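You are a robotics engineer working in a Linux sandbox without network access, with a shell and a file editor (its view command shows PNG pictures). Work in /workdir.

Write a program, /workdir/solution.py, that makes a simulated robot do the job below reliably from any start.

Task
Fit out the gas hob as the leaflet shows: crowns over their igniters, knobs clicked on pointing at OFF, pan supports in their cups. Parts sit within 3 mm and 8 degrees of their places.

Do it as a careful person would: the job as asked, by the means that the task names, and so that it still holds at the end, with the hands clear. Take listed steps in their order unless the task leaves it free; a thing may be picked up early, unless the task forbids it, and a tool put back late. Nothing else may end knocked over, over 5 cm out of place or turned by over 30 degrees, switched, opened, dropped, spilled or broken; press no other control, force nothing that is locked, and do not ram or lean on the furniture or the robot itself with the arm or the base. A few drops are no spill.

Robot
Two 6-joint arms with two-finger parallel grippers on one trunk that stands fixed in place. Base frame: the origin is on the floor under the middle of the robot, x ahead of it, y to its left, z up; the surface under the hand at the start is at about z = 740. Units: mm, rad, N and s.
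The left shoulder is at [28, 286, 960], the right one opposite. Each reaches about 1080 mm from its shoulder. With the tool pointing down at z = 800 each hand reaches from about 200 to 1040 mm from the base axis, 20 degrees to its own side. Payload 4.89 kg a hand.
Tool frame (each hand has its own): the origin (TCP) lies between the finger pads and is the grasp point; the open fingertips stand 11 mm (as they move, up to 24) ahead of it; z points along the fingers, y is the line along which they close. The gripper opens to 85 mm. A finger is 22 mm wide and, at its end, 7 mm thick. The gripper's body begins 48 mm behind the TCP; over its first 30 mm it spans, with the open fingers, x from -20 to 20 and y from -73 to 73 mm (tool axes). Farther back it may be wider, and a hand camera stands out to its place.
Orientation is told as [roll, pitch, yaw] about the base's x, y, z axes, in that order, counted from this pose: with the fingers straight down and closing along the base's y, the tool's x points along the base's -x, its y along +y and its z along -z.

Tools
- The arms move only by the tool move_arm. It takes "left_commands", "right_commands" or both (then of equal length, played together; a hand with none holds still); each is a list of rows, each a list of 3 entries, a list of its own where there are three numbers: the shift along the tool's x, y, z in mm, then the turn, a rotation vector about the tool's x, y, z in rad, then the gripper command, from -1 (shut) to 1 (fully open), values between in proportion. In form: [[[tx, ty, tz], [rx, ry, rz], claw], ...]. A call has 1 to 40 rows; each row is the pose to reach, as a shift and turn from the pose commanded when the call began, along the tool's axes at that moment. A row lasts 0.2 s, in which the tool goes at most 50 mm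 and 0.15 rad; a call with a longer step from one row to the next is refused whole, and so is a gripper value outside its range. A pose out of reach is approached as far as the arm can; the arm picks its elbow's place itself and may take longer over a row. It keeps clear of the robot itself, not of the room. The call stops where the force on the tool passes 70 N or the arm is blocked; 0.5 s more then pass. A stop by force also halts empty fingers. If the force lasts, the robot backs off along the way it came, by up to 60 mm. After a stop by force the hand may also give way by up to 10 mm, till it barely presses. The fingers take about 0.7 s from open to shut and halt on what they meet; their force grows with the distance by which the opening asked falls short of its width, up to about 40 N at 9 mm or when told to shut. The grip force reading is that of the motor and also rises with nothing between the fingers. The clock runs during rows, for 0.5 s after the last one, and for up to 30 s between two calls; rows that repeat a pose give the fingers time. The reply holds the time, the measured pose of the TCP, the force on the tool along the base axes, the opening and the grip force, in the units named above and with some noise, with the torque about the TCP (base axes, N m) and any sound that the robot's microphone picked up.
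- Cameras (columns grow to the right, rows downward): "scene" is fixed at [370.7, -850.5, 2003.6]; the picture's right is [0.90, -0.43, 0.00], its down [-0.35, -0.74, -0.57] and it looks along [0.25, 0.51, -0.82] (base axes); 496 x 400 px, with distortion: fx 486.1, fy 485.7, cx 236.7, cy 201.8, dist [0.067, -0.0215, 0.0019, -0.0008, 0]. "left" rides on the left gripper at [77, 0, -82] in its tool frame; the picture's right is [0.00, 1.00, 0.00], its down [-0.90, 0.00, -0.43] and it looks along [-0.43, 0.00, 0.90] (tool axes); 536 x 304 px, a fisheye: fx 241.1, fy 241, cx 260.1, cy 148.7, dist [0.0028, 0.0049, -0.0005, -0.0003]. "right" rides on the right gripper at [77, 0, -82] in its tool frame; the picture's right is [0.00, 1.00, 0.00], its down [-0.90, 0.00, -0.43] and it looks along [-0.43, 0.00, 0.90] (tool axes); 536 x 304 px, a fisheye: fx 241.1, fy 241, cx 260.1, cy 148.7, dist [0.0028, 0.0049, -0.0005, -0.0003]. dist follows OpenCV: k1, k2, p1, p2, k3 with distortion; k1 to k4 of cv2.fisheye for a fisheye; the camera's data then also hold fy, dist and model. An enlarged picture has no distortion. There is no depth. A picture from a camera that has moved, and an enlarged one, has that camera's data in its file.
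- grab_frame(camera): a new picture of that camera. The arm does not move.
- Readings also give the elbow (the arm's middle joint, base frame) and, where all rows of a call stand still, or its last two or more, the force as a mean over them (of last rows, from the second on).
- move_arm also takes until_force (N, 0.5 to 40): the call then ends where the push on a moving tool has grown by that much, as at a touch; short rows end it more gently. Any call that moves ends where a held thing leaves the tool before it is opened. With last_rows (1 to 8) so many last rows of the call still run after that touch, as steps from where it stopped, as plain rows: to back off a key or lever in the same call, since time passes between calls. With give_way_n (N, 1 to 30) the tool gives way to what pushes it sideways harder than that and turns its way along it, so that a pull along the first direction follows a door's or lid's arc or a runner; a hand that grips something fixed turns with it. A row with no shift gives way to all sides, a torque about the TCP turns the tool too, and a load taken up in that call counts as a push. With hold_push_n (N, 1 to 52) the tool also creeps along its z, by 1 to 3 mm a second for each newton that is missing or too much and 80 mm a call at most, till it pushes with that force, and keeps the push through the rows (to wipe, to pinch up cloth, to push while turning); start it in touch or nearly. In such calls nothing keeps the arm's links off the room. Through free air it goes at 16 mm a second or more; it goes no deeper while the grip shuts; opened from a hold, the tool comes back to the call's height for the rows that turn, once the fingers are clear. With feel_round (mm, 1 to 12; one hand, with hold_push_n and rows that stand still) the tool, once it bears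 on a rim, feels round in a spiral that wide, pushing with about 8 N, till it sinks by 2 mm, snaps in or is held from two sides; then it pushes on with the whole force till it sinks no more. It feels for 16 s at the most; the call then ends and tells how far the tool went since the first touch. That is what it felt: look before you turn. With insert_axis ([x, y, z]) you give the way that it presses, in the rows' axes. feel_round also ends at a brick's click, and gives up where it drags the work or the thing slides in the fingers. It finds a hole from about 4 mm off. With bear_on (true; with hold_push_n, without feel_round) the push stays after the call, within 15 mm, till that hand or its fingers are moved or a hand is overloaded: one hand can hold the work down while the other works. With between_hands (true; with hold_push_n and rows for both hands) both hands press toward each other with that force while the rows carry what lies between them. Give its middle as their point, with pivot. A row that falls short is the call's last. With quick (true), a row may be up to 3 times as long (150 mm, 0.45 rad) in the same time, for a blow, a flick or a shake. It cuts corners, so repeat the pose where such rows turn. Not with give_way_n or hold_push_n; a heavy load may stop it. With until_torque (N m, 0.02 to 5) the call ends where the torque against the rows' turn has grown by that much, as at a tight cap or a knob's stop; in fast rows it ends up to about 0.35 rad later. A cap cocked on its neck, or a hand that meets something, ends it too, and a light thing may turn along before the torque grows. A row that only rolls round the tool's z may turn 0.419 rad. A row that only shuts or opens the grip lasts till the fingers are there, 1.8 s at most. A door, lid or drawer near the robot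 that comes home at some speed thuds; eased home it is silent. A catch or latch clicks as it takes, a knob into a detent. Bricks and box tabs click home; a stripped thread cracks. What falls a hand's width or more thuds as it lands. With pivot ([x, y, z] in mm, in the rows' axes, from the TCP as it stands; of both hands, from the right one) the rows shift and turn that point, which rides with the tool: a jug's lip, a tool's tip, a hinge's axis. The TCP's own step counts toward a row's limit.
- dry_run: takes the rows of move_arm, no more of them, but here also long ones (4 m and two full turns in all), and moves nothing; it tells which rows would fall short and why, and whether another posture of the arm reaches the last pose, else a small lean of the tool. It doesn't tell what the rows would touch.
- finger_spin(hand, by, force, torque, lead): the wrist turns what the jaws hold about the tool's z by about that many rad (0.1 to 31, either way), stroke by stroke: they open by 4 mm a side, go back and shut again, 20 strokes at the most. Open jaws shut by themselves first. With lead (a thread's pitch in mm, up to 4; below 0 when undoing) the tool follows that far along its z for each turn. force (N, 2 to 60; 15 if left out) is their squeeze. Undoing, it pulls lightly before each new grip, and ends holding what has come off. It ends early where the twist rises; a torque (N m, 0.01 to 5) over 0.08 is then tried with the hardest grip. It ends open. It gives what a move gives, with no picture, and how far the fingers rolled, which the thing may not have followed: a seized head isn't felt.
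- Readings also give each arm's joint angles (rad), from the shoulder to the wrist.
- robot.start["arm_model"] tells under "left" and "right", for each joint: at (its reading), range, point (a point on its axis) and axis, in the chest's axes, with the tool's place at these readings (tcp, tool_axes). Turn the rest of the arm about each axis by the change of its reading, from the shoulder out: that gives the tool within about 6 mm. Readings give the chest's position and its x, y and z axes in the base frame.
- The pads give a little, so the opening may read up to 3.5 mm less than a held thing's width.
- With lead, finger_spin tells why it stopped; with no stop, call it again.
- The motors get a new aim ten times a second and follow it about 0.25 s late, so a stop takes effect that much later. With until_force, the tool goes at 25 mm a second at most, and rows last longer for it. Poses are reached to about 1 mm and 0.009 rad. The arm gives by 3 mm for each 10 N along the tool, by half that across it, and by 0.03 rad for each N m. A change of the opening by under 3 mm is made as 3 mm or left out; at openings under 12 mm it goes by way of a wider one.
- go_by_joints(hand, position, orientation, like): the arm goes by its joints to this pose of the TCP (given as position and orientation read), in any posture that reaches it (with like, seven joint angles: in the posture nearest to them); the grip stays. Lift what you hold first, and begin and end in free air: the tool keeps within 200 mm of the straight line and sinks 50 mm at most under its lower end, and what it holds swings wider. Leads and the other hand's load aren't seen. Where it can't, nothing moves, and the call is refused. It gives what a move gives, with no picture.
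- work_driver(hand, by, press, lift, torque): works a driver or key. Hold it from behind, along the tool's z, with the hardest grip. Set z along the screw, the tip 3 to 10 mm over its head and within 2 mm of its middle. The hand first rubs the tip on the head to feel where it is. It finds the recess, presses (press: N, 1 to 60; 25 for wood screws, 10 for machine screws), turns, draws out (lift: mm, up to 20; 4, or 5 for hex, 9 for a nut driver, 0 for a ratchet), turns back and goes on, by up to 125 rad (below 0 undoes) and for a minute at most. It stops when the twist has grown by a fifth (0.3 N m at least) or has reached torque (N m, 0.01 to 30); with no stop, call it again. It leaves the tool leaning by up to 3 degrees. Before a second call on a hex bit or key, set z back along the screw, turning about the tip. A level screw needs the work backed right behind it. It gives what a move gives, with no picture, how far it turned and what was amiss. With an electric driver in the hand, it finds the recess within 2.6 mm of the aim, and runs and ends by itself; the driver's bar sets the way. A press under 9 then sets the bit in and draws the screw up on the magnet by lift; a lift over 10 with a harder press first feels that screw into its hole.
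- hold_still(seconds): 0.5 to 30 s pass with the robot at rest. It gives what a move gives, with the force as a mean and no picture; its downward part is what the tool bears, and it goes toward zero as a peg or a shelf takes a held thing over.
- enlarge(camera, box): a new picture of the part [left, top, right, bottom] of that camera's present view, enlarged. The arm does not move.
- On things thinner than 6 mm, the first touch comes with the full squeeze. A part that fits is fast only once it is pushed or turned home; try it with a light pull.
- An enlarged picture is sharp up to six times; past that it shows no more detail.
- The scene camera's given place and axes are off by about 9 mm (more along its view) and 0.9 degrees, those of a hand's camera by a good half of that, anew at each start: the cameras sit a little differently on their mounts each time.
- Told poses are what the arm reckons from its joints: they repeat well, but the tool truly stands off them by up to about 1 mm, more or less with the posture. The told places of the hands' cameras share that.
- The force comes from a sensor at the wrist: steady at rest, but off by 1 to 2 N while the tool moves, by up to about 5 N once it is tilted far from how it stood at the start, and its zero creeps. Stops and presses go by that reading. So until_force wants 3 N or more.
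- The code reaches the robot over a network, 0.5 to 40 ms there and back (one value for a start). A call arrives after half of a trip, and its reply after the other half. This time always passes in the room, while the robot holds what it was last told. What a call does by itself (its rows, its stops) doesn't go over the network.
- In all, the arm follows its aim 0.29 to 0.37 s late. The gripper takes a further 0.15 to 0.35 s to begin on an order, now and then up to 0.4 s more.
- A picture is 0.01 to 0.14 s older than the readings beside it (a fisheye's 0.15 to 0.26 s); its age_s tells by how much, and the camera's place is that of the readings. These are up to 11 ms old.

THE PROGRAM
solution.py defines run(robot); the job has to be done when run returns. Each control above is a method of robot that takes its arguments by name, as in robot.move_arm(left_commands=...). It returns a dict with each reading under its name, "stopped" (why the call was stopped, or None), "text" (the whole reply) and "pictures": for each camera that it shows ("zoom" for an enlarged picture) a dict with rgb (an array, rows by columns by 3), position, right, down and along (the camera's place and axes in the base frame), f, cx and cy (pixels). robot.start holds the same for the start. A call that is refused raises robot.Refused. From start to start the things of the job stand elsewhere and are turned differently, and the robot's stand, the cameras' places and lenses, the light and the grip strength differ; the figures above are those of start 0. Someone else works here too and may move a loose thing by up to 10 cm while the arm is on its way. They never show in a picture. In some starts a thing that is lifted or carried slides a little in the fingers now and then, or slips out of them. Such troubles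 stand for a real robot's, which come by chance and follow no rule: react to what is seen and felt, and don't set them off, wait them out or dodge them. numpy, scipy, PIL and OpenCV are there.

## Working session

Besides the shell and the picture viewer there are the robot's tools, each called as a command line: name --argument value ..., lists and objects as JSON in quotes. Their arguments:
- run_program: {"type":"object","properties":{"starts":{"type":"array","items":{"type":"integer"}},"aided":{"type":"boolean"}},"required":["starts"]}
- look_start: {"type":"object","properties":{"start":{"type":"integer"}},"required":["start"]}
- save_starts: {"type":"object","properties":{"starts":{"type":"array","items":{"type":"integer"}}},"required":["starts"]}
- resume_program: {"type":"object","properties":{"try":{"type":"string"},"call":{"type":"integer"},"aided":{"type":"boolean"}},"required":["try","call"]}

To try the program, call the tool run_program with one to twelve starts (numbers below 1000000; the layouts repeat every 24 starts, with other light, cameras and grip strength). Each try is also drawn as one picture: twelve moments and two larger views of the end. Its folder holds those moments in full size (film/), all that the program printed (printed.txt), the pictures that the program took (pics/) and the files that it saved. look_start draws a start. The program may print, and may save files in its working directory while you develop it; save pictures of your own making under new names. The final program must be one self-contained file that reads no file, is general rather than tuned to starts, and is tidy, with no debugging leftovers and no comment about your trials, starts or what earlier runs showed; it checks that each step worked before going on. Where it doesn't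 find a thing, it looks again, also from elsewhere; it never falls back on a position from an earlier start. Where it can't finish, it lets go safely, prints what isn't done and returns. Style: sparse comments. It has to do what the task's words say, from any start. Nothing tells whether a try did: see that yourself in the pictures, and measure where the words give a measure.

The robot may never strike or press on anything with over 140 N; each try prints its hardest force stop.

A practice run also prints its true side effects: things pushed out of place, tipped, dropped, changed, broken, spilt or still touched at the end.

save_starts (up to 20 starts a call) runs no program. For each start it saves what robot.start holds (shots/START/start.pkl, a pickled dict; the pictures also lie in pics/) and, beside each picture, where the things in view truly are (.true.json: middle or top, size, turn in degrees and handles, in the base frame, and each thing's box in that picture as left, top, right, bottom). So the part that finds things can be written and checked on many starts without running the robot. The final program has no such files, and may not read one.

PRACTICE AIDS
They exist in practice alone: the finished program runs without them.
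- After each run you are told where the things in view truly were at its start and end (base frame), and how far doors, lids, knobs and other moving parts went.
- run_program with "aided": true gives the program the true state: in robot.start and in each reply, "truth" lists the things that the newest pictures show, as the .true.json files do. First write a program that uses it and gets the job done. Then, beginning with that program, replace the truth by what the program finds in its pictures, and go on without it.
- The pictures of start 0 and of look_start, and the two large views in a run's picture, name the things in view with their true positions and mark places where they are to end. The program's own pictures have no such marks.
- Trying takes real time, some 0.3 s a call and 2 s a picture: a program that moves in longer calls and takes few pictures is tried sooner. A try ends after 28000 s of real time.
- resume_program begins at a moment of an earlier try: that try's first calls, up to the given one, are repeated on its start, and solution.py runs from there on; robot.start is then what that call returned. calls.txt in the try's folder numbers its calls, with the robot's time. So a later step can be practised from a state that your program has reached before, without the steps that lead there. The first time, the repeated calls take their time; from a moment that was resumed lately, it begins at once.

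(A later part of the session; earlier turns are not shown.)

run_program --starts '[100,101,102,103,104,105,106,107,108,109,110,111]'

```text
start 100: the program ran to its end; ended at 929 s after 466 calls; force stops 0; side effects: none; picture: runs/027_start100/film.png
truly, at the start (base frame, mm): small burner crown middle [731.0, -176.0, 750.0], turned 9.0 degrees; small burner cap middle [845.0, -201.0, 747.0], turned -11.0 degrees; medium burner crown middle [721.0, -261.0, 750.0], turned -98.0 degrees; medium burner cap middle [881.0, -307.0, 747.0], turned 28.0 degrees; large burner crown middle [592.0, -402.0, 750.0], turned -79.0 degrees; large burner cap middle [840.0, -454.0, 747.0], turned -177.0 degrees; knob bezel middle [935.0, -227.0, 744.0], turned 11.0 degrees; knob bezel middle [1033.0, -312.0, 744.0], turned 89.0 degrees; knob bezel middle [938.0, -428.0, 744.0], turned -15.0 degrees; long pan support middle [678.0, 554.0, 763.0], turned 168.0 degrees; square pan support middle [556.0, -234.0, 763.0], turned -92.0 degrees; hob knob middle [894.0, 401.0, 754.0], turned -114.0 degrees; hob knob middle [1068.0, 394.0, 754.0], turned -8.0 degrees; hob knob middle [878.0, 605.0, 754.0], turned -135.0 degrees
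truly, at the end (base frame, mm): small burner crown middle [670.0, 223.0, 793.0], turned -90.0 degrees; small burner cap middle [677.0, 223.0, 803.0], turned 23.0 degrees; medium burner crown middle [845.0, 224.0, 793.0], turned -90.0 degrees; medium burner cap middle [852.0, 223.0, 803.0], turned 60.0 degrees; large burner crown middle [785.0, 7.0, 793.0], turned -89.0 degrees; large burner cap middle [794.0, 7.0, 803.0], turned -95.0 degrees; knob bezel middle [540.0, 190.0, 786.0], turned 41.0 degrees; knob bezel middle [540.0, 40.0, 786.0], turned -81.0 degrees; knob bezel middle [540.0, 115.0, 786.0], turned 25.0 degrees; long pan support middle [765.0, 223.0, 805.0], turned 90.0 degrees; square pan support middle [792.0, 7.0, 805.0], turned -90.0 degrees; hob knob middle [540.0, 115.0, 808.0], turned -90.0 degrees; hob knob middle [540.0, 40.0, 808.0], turned -90.0 degrees; hob knob middle [540.0, 190.0, 808.0], turned -90.0 degrees
The hob is fitted out.

start 101: the program ran to its end; ended at 825 s after 401 calls; force stops 0; side effects: none; picture: runs/027_start101/film.png
truly, at the start (base frame, mm): small burner crown middle [741.0, -317.0, 750.0], turned -51.0 degrees; small burner cap middle [1003.0, -500.0, 747.0], turned 97.0 degrees; medium burner crown middle [744.0, -407.0, 750.0], turned -6.0 degrees; medium burner cap middle [844.0, -296.0, 747.0], turned -97.0 degrees; large burner crown middle [835.0, -533.0, 750.0], turned 59.0 degrees; large burner cap middle [1059.0, -349.0, 747.0], turned 20.0 degrees; knob bezel middle [601.0, -283.0, 744.0], turned 0.0 degrees; knob bezel middle [825.0, -433.0, 744.0], turned -1.0 degrees; knob bezel middle [920.0, -307.0, 744.0], turned 45.0 degrees; long pan support middle [646.0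, 461.0, 763.0], turned -167.0 degrees; square pan support middle [582.0, -451.0, 763.0], turned -168.0 degrees; hob knob middle [1000.0, 303.0, 754.0], turned -80.0 degrees; hob knob middle [890.0, 468.0, 754.0], turned 101.0 degrees; hob knob middle [883.0, 579.0, 754.0], turned 24.0 degrees
truly, at the end (base frame, mm): small burner crown middle [670.0, 123.0, 793.0], turned -90.0 degrees; small burner cap middle [677.0, 123.0, 803.0], turned 127.0 degrees; medium burner crown middle [845.0, 122.0, 793.0], turned -90.0 degrees; medium burner cap middle [852.0, 122.0, 803.0], turned -78.0 degrees; large burner crown middle [785.0, -94.0, 793.0], turned -90.0 degrees; large burner cap middle [793.0, -93.0, 803.0], turned -10.0 degrees; knob bezel middle [540.0, 90.0, 786.0], turned 90.0 degrees; knob bezel middle [540.0, 15.0, 786.0], turned 38.0 degrees; knob bezel middle [540.0, -60.0, 786.0], turned 74.0 degrees; long pan support middle [764.0, 123.0, 805.0], turned 90.0 degrees; square pan support middle [792.0, -94.0, 805.0], turned 180.0 degrees; hob knob middle [540.0, -60.0, 808.0], turned -90.0 degrees; hob knob middle [540.0, 15.0, 808.0], turned -90.0 degrees; hob knob middle [540.0, 90.0, 808.0], turned -89.0 degrees
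The hob is fitted out.

start 102: the program ran to its end; ended at 800 s after 409 calls; force stops 0; side effects: none; picture: runs/027_start102/film.png
truly, at the start (base frame, mm): small burner crown middle [790.0, -170.0, 750.0], turned 83.0 degrees; small burner cap middle [865.0, -197.0, 747.0], turned 162.0 degrees; medium burner crown middle [758.0, -302.0, 750.0], turned -95.0 degrees; medium burner cap middle [1044.0, -304.0, 747.0], turned -61.0 degrees; large burner crown middle [736.0, -435.0, 750.0], turned -174.0 degrees; large burner cap middle [890.0, -318.0, 747.0], turned -162.0 degrees; knob bezel middle [975.0, -449.0, 744.0], turned -97.0 degrees; knob bezel middle [952.0, -207.0, 744.0], turned -122.0 degrees; knob bezel middle [914.0, -474.0, 744.0], turned 10.0 degrees; long pan support middle [625.0, 553.0, 763.0], turned -155.0 degrees; square pan support middle [567.0, -290.0, 763.0], turned -98.0 degrees; hob knob middle [961.0, 453.0, 754.0], turned 116.0 degrees; hob knob middle [891.0, 515.0, 754.0], turned -180.0 degrees; hob knob middle [1025.0, 546.0, 754.0], turned 6.0 degrees
truly, at the end (base frame, mm): small burner crown middle [669.0, 223.0, 793.0], turned -90.0 degrees; small burner cap middle [676.0, 223.0, 803.0], turned -168.0 degrees; medium burner crown middle [845.0, 223.0, 793.0], turned -90.0 degrees; medium burner cap middle [852.0, 223.0, 803.0], turned -31.0 degrees; large burner crown middle [784.0, 7.0, 793.0], turned -90.0 degrees; large burner cap middle [791.0, 6.0, 803.0], turned -122.0 degrees; knob bezel middle [540.0, 40.0, 786.0], turned -58.0 degrees; knob bezel middle [540.0, 115.0, 786.0], turned -92.0 degrees; knob bezel middle [540.0, 190.0, 786.0], turned 60.0 degrees; long pan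 support middle [765.0, 223.0, 805.0], turned 90.0 degrees; square pan support middle [791.0, 7.0, 805.0], turned -90.0 degrees; hob knob middle [540.0, 115.0, 808.0], turned -90.0 degrees; hob knob middle [540.0, 190.0, 808.0], turned -90.0 degrees; hob knob middle [540.0, 40.0, 808.0], turned -90.0 degrees
The hob is fitted out.

start 103: the program ran to its end; ended at 782 s after 401 calls; force stops 0; side effects: none; picture: runs/027_start103/film.png
truly, at the start (base frame, mm): small burner crown middle [740.0, -209.0, 750.0], turned 110.0 degrees; small burner cap middle [848.0, -204.0, 747.0], turned -154.0 degrees; medium burner crown middle [757.0, -300.0, 750.0], turned -6.0 degrees; medium burner cap middle [1053.0, -267.0, 747.0], turned 106.0 degrees; large burner crown middle [738.0, -396.0, 750.0], turned -75.0 degrees; large burner cap middle [1014.0, -499.0, 747.0], turned -166.0 degrees; knob bezel middle [924.0, -237.0, 744.0], turned 155.0 degrees; knob bezel middle [825.0, -371.0, 744.0], turned -177.0 degrees; knob bezel middle [888.0, -333.0, 744.0], turned -91.0 degrees; long pan support middle [642.0, 477.0, 763.0], turned -93.0 degrees; square pan support middle [546.0, -306.0, 763.0], turned 81.0 degrees; hob knob middle [935.0, 356.0, 754.0], turned 72.0 degrees; hob knob middle [902.0, 416.0, 754.0], turned -155.0 degrees; hob knob middle [764.0, 617.0, 754.0], turned 173.0 degrees
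truly, at the end (base frame, mm): small burner crown middle [670.0, 173.0, 793.0], turned -90.0 degrees; small burner cap middle [677.0, 173.0, 803.0], turned 136.0 degrees; medium burner crown middle [845.0, 173.0, 793.0], turned -90.0 degrees; medium burner cap middle [853.0, 173.0, 803.0], turned 135.0 degrees; large burner crown middle [785.0, -42.0, 793.0], turned -90.0 degrees; large burner cap middle [792.0, -43.0, 803.0], turned -136.0 degrees; knob bezel middle [540.0, -10.0, 786.0], turned 135.0 degrees; knob bezel middle [540.0, 140.0, 786.0], turned -137.0 degrees; knob bezel middle [540.0, 65.0, 786.0], turned -60.0 degrees; long pan support middle [764.0, 172.0, 805.0], turned -90.0 degrees; square pan support middle [793.0, -43.0, 805.0], turned 90.0 degrees; hob knob middle [540.0, -10.0, 808.0], turned -90.0 degrees; hob knob middle [540.0, 65.0, 808.0], turned -90.0 degrees; hob knob middle [540.0, 140.0, 808.0], turned -90.0 degrees
The hob is fitted out.

start 104: the program ran to its end; ended at 939 s after 490 calls; force stops 0; side effects: none; picture: runs/027_start104/film.png
truly, at the start (base frame, mm): small burner crown middle [712.0, -226.0, 750.0], turned -170.0 degrees; small burner cap middle [892.0, -289.0, 747.0], turned 131.0 degrees; medium burner crown middle [726.0, -318.0, 750.0], turned -130.0 degrees; medium burner cap middle [989.0, -282.0, 747.0], turned -103.0 degrees; large burner crown middle [724.0, -438.0, 750.0], turned 131.0 degrees; large burner cap middle [857.0, -410.0, 747.0], turned -79.0 degrees; knob bezel middle [804.0, -227.0, 744.0], turned 62.0 degrees; knob bezel middle [1062.0, -193.0, 744.0], turned -1.0 degrees; knob bezel middle [974.0, -389.0, 744.0], turned 83.0 degrees; long pan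 support middle [634.0, 454.0, 763.0], turned -88.0 degrees; square pan support middle [560.0, -405.0, 763.0], turned 175.0 degrees; hob knob middle [870.0, 361.0, 754.0], turned -68.0 degrees; hob knob middle [951.0, 443.0, 754.0], turned -90.0 degrees; hob knob middle [966.0, 542.0, 754.0], turned -103.0 degrees
truly, at the end (base frame, mm): small burner crown middle [671.0, 173.0, 793.0], turned -90.0 degrees; small burner cap middle [679.0, 173.0, 803.0], turned 140.0 degrees; medium burner crown middle [845.0, 174.0, 793.0], turned -89.0 degrees; medium burner cap middle [853.0, 174.0, 803.0], turned -73.0 degrees; large burner crown middle [785.0, -43.0, 793.0], turned -90.0 degrees; large burner cap middle [793.0, -43.0, 803.0], turned -49.0 degrees; knob bezel middle [540.0, 140.0, 786.0], turned 23.0 degrees; knob bezel middle [540.0, -10.0, 786.0], turned -166.0 degrees; knob bezel middle [540.0, 65.0, 786.0], turned 120.0 degrees; long pan support middle [765.0, 173.0, 805.0], turned -90.0 degrees; square pan support middle [791.0, -43.0, 805.0], turned 180.0 degrees; hob knob middle [540.0, 140.0, 808.0], turned -90.0 degrees; hob knob middle [540.0, 65.0, 808.0], turned -90.0 degrees; hob knob middle [540.0, -10.0, 808.0], turned -90.0 degrees
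The hob is fitted out.

start 105: the program ran to its end; ended at 794 s after 395 calls; force stops 0; side effects: none; picture: runs/027_start105/film.png
truly, at the start (base frame, mm): small burner crown middle [815.0, -296.0, 750.0], turned -107.0 degrees; small burner cap middle [1104.0, -389.0, 747.0], turned 109.0 degrees; medium burner crown middle [706.0, -361.0, 750.0], turned -114.0 degrees; medium burner cap middle [914.0, -270.0, 747.0], turned 180.0 degrees; large burner crown middle [848.0, -511.0, 750.0], turned -61.0 degrees; large burner cap middle [969.0, -545.0, 747.0], turned -113.0 degrees; knob bezel middle [903.0, -405.0, 744.0], turned 139.0 degrees; knob bezel middle [823.0, -379.0, 744.0], turned -113.0 degrees; knob bezel middle [661.0, -536.0, 744.0], turned 176.0 degrees; long pan support middle [666.0, 369.0, 763.0], turned -88.0 degrees; square pan support middle [556.0, -364.0, 763.0], turned -89.0 degrees; hob knob middle [882.0, 306.0, 754.0], turned 134.0 degrees; hob knob middle [939.0, 387.0, 754.0], turned 113.0 degrees; hob knob middle [975.0, 478.0, 754.0], turned 55.0 degrees
truly, at the end (base frame, mm): small burner crown middle [671.0, 124.0, 793.0], turned -89.0 degrees; small burner cap middle [678.0, 124.0, 803.0], turned 139.0 degrees; medium burner crown middle [845.0, 124.0, 793.0], turned -89.0 degrees; medium burner cap middle [853.0, 124.0, 803.0], turned 170.0 degrees; large burner crown middle [784.0, -93.0, 793.0], turned -90.0 degrees; large burner cap middle [791.0, -94.0, 803.0], turned -73.0 degrees; knob bezel middle [540.0, -60.0, 786.0], turned 169.0 degrees; knob bezel middle [540.0, 15.0, 786.0], turned -73.0 degrees; knob bezel middle [540.0, 90.0, 786.0], turned -122.0 degrees; long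 pan support middle [765.0, 122.0, 805.0], turned -90.0 degrees; square pan support middle [791.0, -93.0, 805.0], turned -90.0 degrees; hob knob middle [540.0, 90.0, 808.0], turned -90.0 degrees; hob knob middle [540.0, 15.0, 808.0], turned -90.0 degrees; hob knob middle [540.0, -60.0, 808.0], turned -90.0 degrees
The hob is fitted out.

start 106: the program ran to its end; ended at 777 s after 391 calls; force stops 0; side effects: none; picture: runs/027_start106/film.png
truly, at the start (base frame, mm): small burner crown middle [792.0, -340.0, 750.0], turned -67.0 degrees; small burner cap middle [549.0, -543.0, 747.0], turned -177.0 degrees; medium burner crown middle [748.0, -441.0, 750.0], turned -176.0 degrees; medium burner cap middle [963.0, -372.0, 747.0], turned -2.0 degrees; large burner crown middle [798.0, -563.0, 750.0], turned -50.0 degrees; large burner cap middle [968.0, -568.0, 747.0], turned -69.0 degrees; knob bezel middle [1078.0, -388.0, 744.0], turned 144.0 degrees; knob bezel middle [978.0, -474.0, 744.0], turned -41.0 degrees; knob bezel middle [870.0, -346.0, 744.0], turned 94.0 degrees; long pan support middle [640.0, 328.0, 763.0], turned -93.0 degrees; square pan support middle [595.0, -407.0, 763.0], turned -92.0 degrees; hob knob middle [888.0, 262.0, 754.0], turned -74.0 degrees; hob knob middle [1046.0, 300.0, 754.0], turned 90.0 degrees; hob knob middle [908.0, 416.0, 754.0], turned -110.0 degrees
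truly, at the end (base frame, mm): small burner crown middle [669.0, 73.0, 793.0], turned -90.0 degrees; small burner cap middle [677.0, 73.0, 803.0], turned -58.0 degrees; medium burner crown middle [845.0, 73.0, 793.0], turned -91.0 degrees; medium burner cap middle [852.0, 73.0, 803.0], turned 37.0 degrees; large burner crown middle [785.0, -143.0, 793.0], turned -90.0 degrees; large burner cap middle [792.0, -143.0, 803.0], turned -9.0 degrees; knob bezel middle [540.0, -110.0, 786.0], turned -56.0 degrees; knob bezel middle [540.0, -35.0, 786.0], turned -1.0 degrees; knob bezel middle [540.0, 40.0, 786.0], turned 124.0 degrees; long pan support middle [765.0, 73.0, 805.0], turned -90.0 degrees; square pan support middle [792.0, -142.0, 805.0], turned -90.0 degrees; hob knob middle [540.0, 40.0, 808.0], turned -89.0 degrees; hob knob middle [540.0, -110.0, 808.0], turned -90.0 degrees; hob knob middle [540.0, -35.0, 808.0], turned -90.0 degrees
The hob is fitted out.

start 107: the program ran to its end; ended at 3164 s after 1522 calls; force stops 0; side effects: none; picture: runs/027_start107/film.png
truly, at the start (base frame, mm): small burner crown middle [725.0, -238.0, 750.0], turned -76.0 degrees; small burner cap middle [818.0, -226.0, 747.0], turned -81.0 degrees; medium burner crown middle [729.0, -314.0, 750.0], turned -125.0 degrees; medium burner cap middle [831.0, -311.0, 747.0], turned -162.0 degrees; large burner crown middle [758.0, -434.0, 750.0], turned -124.0 degrees; large burner cap middle [1006.0, -328.0, 747.0], turned 123.0 degrees; knob bezel middle [885.0, -233.0, 744.0], turned -177.0 degrees; knob bezel middle [869.0, -485.0, 744.0], turned 64.0 degrees; knob bezel middle [626.0, -442.0, 744.0], turned 100.0 degrees; long pan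 support middle [647.0, 441.0, 763.0], turned -95.0 degrees; square pan support middle [572.0, -300.0, 763.0], turned -90.0 degrees; hob knob middle [999.0, 373.0, 754.0], turned -76.0 degrees; hob knob middle [1026.0, 468.0, 754.0], turned -97.0 degrees; hob knob middle [859.0, 609.0, 754.0], turned 81.0 degrees
truly, at the end (base frame, mm): small burner crown middle [670.0, 173.0, 793.0], turned -90.0 degrees; small burner cap middle [678.0, 173.0, 803.0], turned 29.0 degrees; medium burner crown middle [845.0, 173.0, 793.0], turned -90.0 degrees; medium burner cap middle [852.0, 172.0, 803.0], turned -132.0 degrees; large burner crown middle [785.0, -43.0, 793.0], turned -90.0 degrees; large burner cap middle [793.0, -43.0, 803.0], turned 163.0 degrees; knob bezel middle [540.0, -10.0, 786.0], turned 152.0 degrees; knob bezel middle [540.0, 65.0, 786.0], turned 115.0 degrees; knob bezel middle [540.0, 140.0, 786.0], turned -160.0 degrees; long pan support middle [587.0, 413.0, 748.0], turned 89.0 degrees; square pan support middle [793.0, -44.0, 805.0], turned -90.0 degrees; hob knob middle [540.0, 65.0, 808.0], turned -90.0 degrees; hob knob middle [540.0, -10.0, 808.0], turned -90.0 degrees; hob knob middle [540.0, 140.0, 808.0], turned -90.0 degrees
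Not fitted: long support.

start 108: the program ran to its end; ended at 743 s after 397 calls; force stops 0; side effects: none; picture: runs/027_start108/film.png
truly, at the start (base frame, mm): small burner crown middle [607.0, 113.0, 750.0], turned 152.0 degrees; small burner cap middle [683.0, 80.0, 747.0], turned -67.0 degrees; medium burner crown middle [597.0, 12.0, 750.0], turned 94.0 degrees; medium burner cap middle [698.0, 3.0, 747.0], turned -85.0 degrees; large burner crown middle [525.0, -116.0, 750.0], turned 23.0 degrees; large burner cap middle [814.0, 65.0, 747.0], turned -117.0 degrees; knob bezel middle [976.0, 93.0, 744.0], turned 50.0 degrees; knob bezel middle [672.0, -99.0, 744.0], turned -150.0 degrees; knob bezel middle [858.0, -81.0, 744.0], turned -105.0 degrees; long pan support middle [507.0, 792.0, 763.0], turned -90.0 degrees; square pan support middle [411.0, 61.0, 763.0], turned -87.0 degrees; hob knob middle [804.0, 738.0, 754.0], turned 46.0 degrees; hob knob middle [854.0, 798.0, 754.0], turned -83.0 degrees; hob knob middle [718.0, 949.0, 754.0], turned -71.0 degrees
truly, at the end (base frame, mm): small burner crown middle [520.0, 524.0, 793.0], turned -90.0 degrees; small burner cap middle [527.0, 524.0, 803.0], turned -17.0 degrees; medium burner crown middle [695.0, 524.0, 793.0], turned -90.0 degrees; medium burner cap middle [702.0, 524.0, 803.0], turned -35.0 degrees; large burner crown middle [635.0, 308.0, 793.0], turned -90.0 degrees; large burner cap middle [642.0, 308.0, 803.0], turned -98.0 degrees; knob bezel middle [390.0, 340.0, 786.0], turned -100.0 degrees; knob bezel middle [390.0, 490.0, 786.0], turned -90.0 degrees; knob bezel middle [390.0, 415.0, 786.0], turned -75.0 degrees; long pan support middle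 [615.0, 523.0, 805.0], turned -90.0 degrees; square pan support middle [642.0, 308.0, 805.0], turned -90.0 degrees; hob knob middle [390.0, 415.0, 808.0], turned -90.0 degrees; hob knob middle [390.0, 340.0, 808.0], turned -90.0 degrees; hob knob middle [390.0, 490.0, 808.0], turned -90.0 degrees
The hob is fitted out.

start 109: the program ran to its end; ended at 816 s after 424 calls; force stops 0; side effects: none; picture: runs/027_start109/film.png
truly, at the start (base frame, mm): small burner crown middle [700.0, -296.0, 750.0], turned 37.0 degrees; small burner cap middle [720.0, -393.0, 747.0], turned 77.0 degrees; medium burner crown middle [804.0, -368.0, 750.0], turned -118.0 degrees; medium burner cap middle [917.0, -532.0, 747.0], turned -60.0 degrees; large burner crown middle [787.0, -549.0, 750.0], turned -59.0 degrees; large burner cap middle [1098.0, -221.0, 747.0], turned -87.0 degrees; knob bezel middle [951.0, -297.0, 744.0], turned 84.0 degrees; knob bezel middle [871.0, -278.0, 744.0], turned -36.0 degrees; knob bezel middle [1071.0, -340.0, 744.0], turned 65.0 degrees; long pan support middle [705.0, 413.0, 763.0], turned 96.0 degrees; square pan support middle [558.0, -366.0, 763.0], turned 178.0 degrees; hob knob middle [971.0, 281.0, 754.0], turned 51.0 degrees; hob knob middle [976.0, 390.0, 754.0], turned 68.0 degrees; hob knob middle [976.0, 481.0, 754.0], turned 179.0 degrees
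truly, at the end (base frame, mm): small burner crown middle [669.0, 123.0, 793.0], turned -90.0 degrees; small burner cap middle [676.0, 122.0, 803.0], turned 117.0 degrees; medium burner crown middle [844.0, 123.0, 793.0], turned -90.0 degrees; medium burner cap middle [852.0, 122.0, 803.0], turned -10.0 degrees; large burner crown middle [784.0, -93.0, 793.0], turned -90.0 degrees; large burner cap middle [792.0, -93.0, 803.0], turned -67.0 degrees; knob bezel middle [540.0, 15.0, 786.0], turned 115.0 degrees; knob bezel middle [540.0, 90.0, 786.0], turned 54.0 degrees; knob bezel middle [540.0, -60.0, 786.0], turned -135.0 degrees; long pan support middle [765.0, 123.0, 805.0], turned 90.0 degrees; square pan support middle [792.0, -93.0, 805.0], turned 180.0 degrees; hob knob middle [540.0, 90.0, 808.0], turned -90.0 degrees; hob knob middle [540.0, -60.0, 808.0], turned -90.0 degrees; hob knob middle [540.0, 15.0, 808.0], turned -90.0 degrees
The hob is fitted out.

start 110: the program ran to its end; ended at 810 s after 422 calls; force stops 0; side effects: none; picture: runs/027_start110/film.png
truly, at the start (base frame, mm): small burner crown middle [704.0, -322.0, 750.0], turned 28.0 degrees; small burner cap middle [803.0, -317.0, 747.0], turned 162.0 degrees; medium burner crown middle [719.0, -420.0, 750.0], turned -103.0 degrees; medium burner cap middle [822.0, -428.0, 747.0], turned -77.0 degrees; large burner crown middle [592.0, -605.0, 750.0], turned -49.0 degrees; large burner cap middle [814.0, -557.0, 747.0], turned 14.0 degrees; knob bezel middle [902.0, -401.0, 744.0], turned 161.0 degrees; knob bezel middle [991.0, -387.0, 744.0], turned 122.0 degrees; knob bezel middle [901.0, -482.0, 744.0], turned -125.0 degrees; long pan support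 middle [653.0, 357.0, 763.0], turned -93.0 degrees; square pan support middle [563.0, -433.0, 763.0], turned -88.0 degrees; hob knob middle [981.0, 306.0, 754.0], turned 152.0 degrees; hob knob middle [1003.0, 235.0, 754.0], turned 81.0 degrees; hob knob middle [923.0, 401.0, 754.0], turned -96.0 degrees
truly, at the end (base frame, mm): small burner crown middle [670.0, 73.0, 793.0], turned -90.0 degrees; small burner cap middle [678.0, 72.0, 803.0], turned -118.0 degrees; medium burner crown middle [845.0, 72.0, 793.0], turned -90.0 degrees; medium burner cap middle [853.0, 72.0, 803.0], turned 100.0 degrees; large burner crown middle [785.0, -143.0, 793.0], turned -90.0 degrees; large burner cap middle [792.0, -144.0, 803.0], turned 23.0 degrees; knob bezel middle [540.0, -35.0, 786.0], turned -159.0 degrees; knob bezel middle [540.0, -110.0, 786.0], turned 142.0 degrees; knob bezel middle [540.0, 40.0, 786.0], turned -85.0 degrees; long pan support middle [764.0, 73.0, 805.0], turned -90.0 degrees; square pan support middle [792.0, -143.0, 805.0], turned -90.0 degrees; hob knob middle [540.0, -35.0, 808.0], turned -90.0 degrees; hob knob middle [540.0, -110.0, 808.0], turned -90.0 degrees; hob knob middle [540.0, 40.0, 808.0], turned -90.0 degrees
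The hob is fitted out.

start 111: the program ran to its end; ended at 768 s after 405 calls; force stops 0; side effects: none; picture: runs/027_start111/film.png
truly, at the start (base frame, mm): small burner crown middle [753.0, -335.0, 750.0], turned 163.0 degrees; small burner cap middle [955.0, -305.0, 747.0], turned 50.0 degrees; medium burner crown middle [797.0, -462.0, 750.0], turned -5.0 degrees; medium burner cap middle [928.0, -392.0, 747.0], turned -89.0 degrees; large burner crown middle [743.0, -586.0, 750.0], turned -123.0 degrees; large burner cap middle [854.0, -606.0, 747.0], turned -107.0 degrees; knob bezel middle [1107.0, -288.0, 744.0], turned 153.0 degrees; knob bezel middle [842.0, -307.0, 744.0], turned -129.0 degrees; knob bezel middle [1040.0, -549.0, 744.0], turned -129.0 degrees; long pan support middle [656.0, 374.0, 763.0], turned -91.0 degrees; square pan support middle [561.0, -441.0, 763.0], turned -87.0 degrees; hob knob middle [973.0, 279.0, 754.0], turned -107.0 degrees; hob knob middle [916.0, 404.0, 754.0], turned -123.0 degrees; hob knob middle [879.0, 488.0, 754.0], turned -53.0 degrees
truly, at the end (base frame, mm): small burner crown middle [670.0, 72.0, 793.0], turned -90.0 degrees; small burner cap middle [676.0, 72.0, 803.0], turned 10.0 degrees; medium burner crown middle [844.0, 73.0, 793.0], turned -90.0 degrees; medium burner cap middle [852.0, 73.0, 803.0], turned -60.0 degrees; large burner crown middle [784.0, -143.0, 793.0], turned -90.0 degrees; large burner cap middle [791.0, -144.0, 803.0], turned -27.0 degrees; knob bezel middle [540.0, -110.0, 786.0], turned -57.0 degrees; knob bezel middle [540.0, 40.0, 786.0], turned -8.0 degrees; knob bezel middle [540.0, -35.0, 786.0], turned 81.0 degrees; long pan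 support middle [765.0, 73.0, 805.0], turned -90.0 degrees; square pan support middle [792.0, -143.0, 805.0], turned -90.0 degrees; hob knob middle [540.0, -110.0, 808.0], turned -90.0 degrees; hob knob middle [540.0, -35.0, 808.0], turned -90.0 degrees; hob knob middle [540.0, 40.0, 808.0], turned -90.0 degrees
The hob is fitted out.
```

View /workdir/runs/027_start107/film.png

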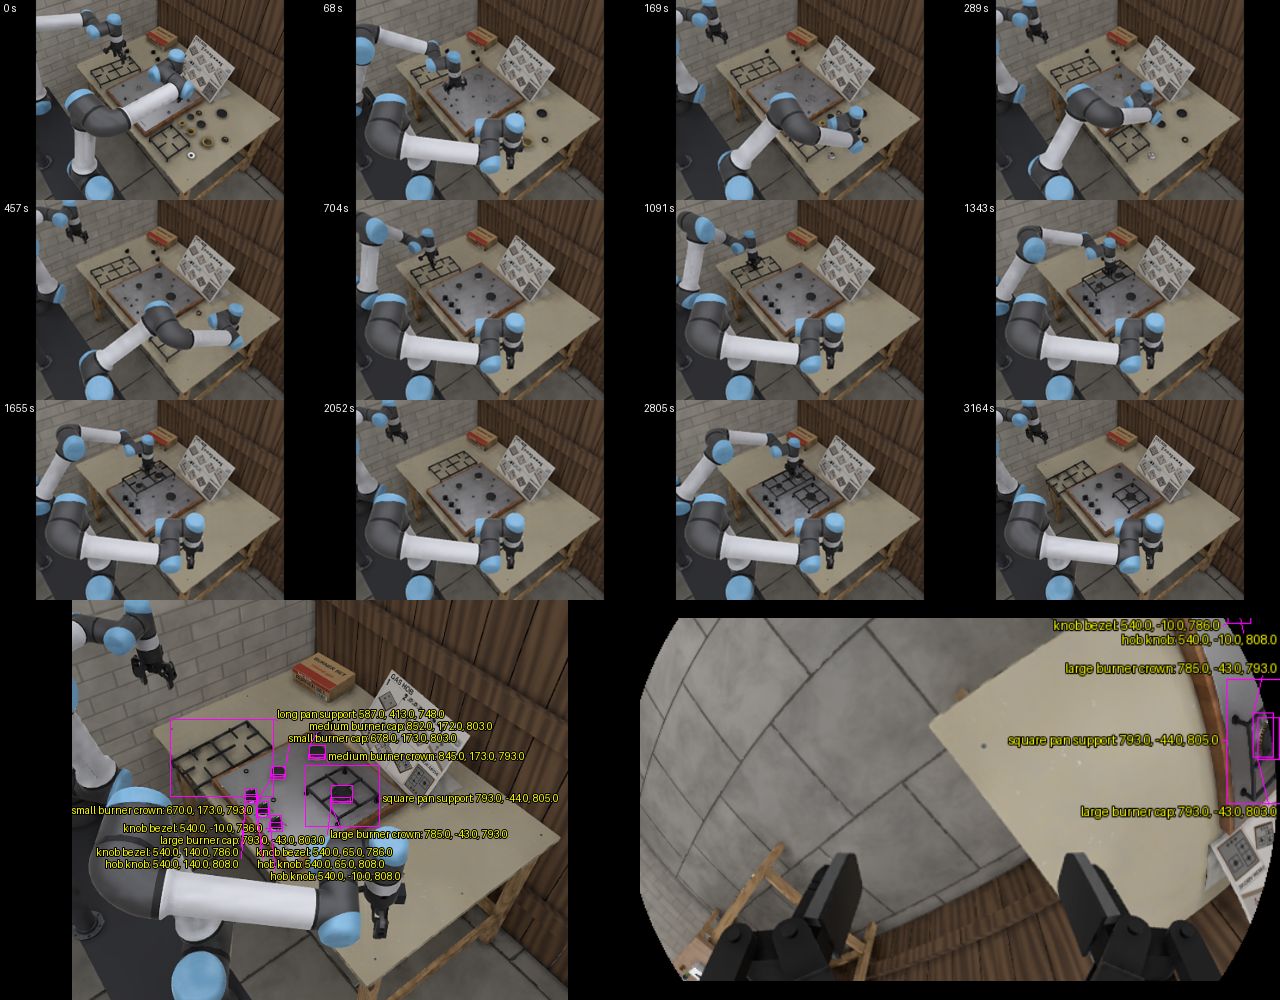

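```bash
cd /workdir; ls runs/027_start107 ; ls runs/027_start107/pics | wc -l; ls runs/027_start107/pics | sed -n '200,230p'; awk 'NR>=340 && NR<=420' runs/027_start107/calls.txt | tr '\n' ';' | cut -c1-2200
```

```text
calls.txt
film
film.png
pics
printed.txt
solution.py
592
1221_left.png
1222_zoom.json
1222_zoom.png
1234_left.json
1234_left.png
1235_zoom.json
1235_zoom.png
124_zoom.json
124_zoom.png
1253_left.json
1253_left.png
1254_zoom.json
1254_zoom.png
1261_left.json
1261_left.png
1262_zoom.json
1262_zoom.png
126_zoom.json
126_zoom.png
1276_left.json
1276_left.png
1277_zoom.json
1277_zoom.png
1287_left.json
1287_left.png
1288_zoom.json
1288_zoom.png
1300_left.json
1300_left.png
1301_zoom.json
1301_zoom.png
340 667.3 s enlarge;341 668.3 s move_arm;342 670.3 s move_arm;343 671.4 s move_arm;344 673.0 s move_arm;345 674.4 s move_arm;346 677.1 s move_arm;347 677.1 s enlarge;348 678.1 s move_arm;349 679.7 s move_arm;350 681.5 s move_arm;351 686.9 s move_arm;352 688.3 s move_arm;353 689.8 s move_arm;354 689.8 s enlarge;355 693.5 s move_arm;356 693.6 s enlarge;357 696.7 s move_arm;358 696.8 s enlarge;359 699.5 s move_arm;360 699.5 s enlarge;361 703.9 s move_arm;362 703.9 s grab_frame;363 703.9 s enlarge;364 705.1 s move_arm;365 707.1 s move_arm;366 708.2 s move_arm;367 709.8 s move_arm;368 711.2 s move_arm;369 716.1 s move_arm;370 716.2 s grab_frame;371 716.2 s enlarge;372 717.5 s move_arm;373 719.4 s move_arm;374 720.2 s move_arm;375 722.0 s move_arm;376 724.3 s move_arm;377 726.1 s move_arm;378 743.4 s move_arm;379 745.2 s move_arm;380 746.6 s move_arm;381 748.3 s move_arm;382 748.3 s grab_frame;383 748.4 s enlarge;384 749.6 s move_arm;385 751.5 s move_arm;386 752.3 s move_arm;387 753.2 s move_arm;388 754.9 s move_arm;389 757.2 s move_arm;390 759.0 s move_arm;391 764.6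 s move_arm;392 766.1 s move_arm;393 767.7 s move_arm;394 767.8 s grab_frame;395 767.8 s enlarge;396 769.1 s move_arm;397 770.9 s move_arm;398 771.8 s move_arm;399 772.6 s move_arm;400 773.5 s move_arm;401 774.3 s move_arm;402 776.1 s move_arm;403 778.3 s move_arm;404 780.1 s move_arm;405 786.0 s move_arm;406 787.4 s move_arm;407 789.1 s move_arm;408 789.1 s grab_frame;409 789.1 s enlarge;410 790.5 s move_arm;411 792.3 s move_arm;412 793.1 s move_arm;413 794.8 s move_arm;414 797.0 s move_arm;415 798.9 s move_arm;416 804.8 s move_arm;417 806.2 s move_arm;418 807.9 s move_arm;419 812.9 s move_arm;420 814.8 s move_arm;
```

```bash
cd /workdir; ls; ls dev; wc -l dev/p*.py solution.py; cmp solution.py final_v1.py && echo same
```

```text
__pycache__
dev
dev_bak1
dev_bak2
dev_bak3
final_v1.py
pics
runs
shots
solution.py
start0
v
base.py
build.sh
cal.pkl
core0.py
e1.py
e2.py
e3.py
ev.sh
fitpar.py
hobbody.py
hobs.pkl
lib.py
meas2.py
meas3.py
meas4.py
meas5.py
meas_hob.py
meas_hob2.py
mont.py
old_test.py
p1_models.py
p2_vision.py
p3_arm.py
p4_plan.py
p5_job.py
p9_debug.py
plan_test.py
rough.py
show.py
summ.py
t1.py
t2.py
t3.py
t4.py
t5.py
x1.py
x2.py
x3.py
x4.py
x5.py
xhob.npy
xhob2.npy
   353 dev/p1_models.py
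   441 dev/p2_vision.py
   196 dev/p3_arm.py
   234 dev/p4_plan.py
   496 dev/p5_job.py
    18 dev/p9_debug.py
    35 dev/plan_test.py
  1687 solution.py
  3460 total
same
```

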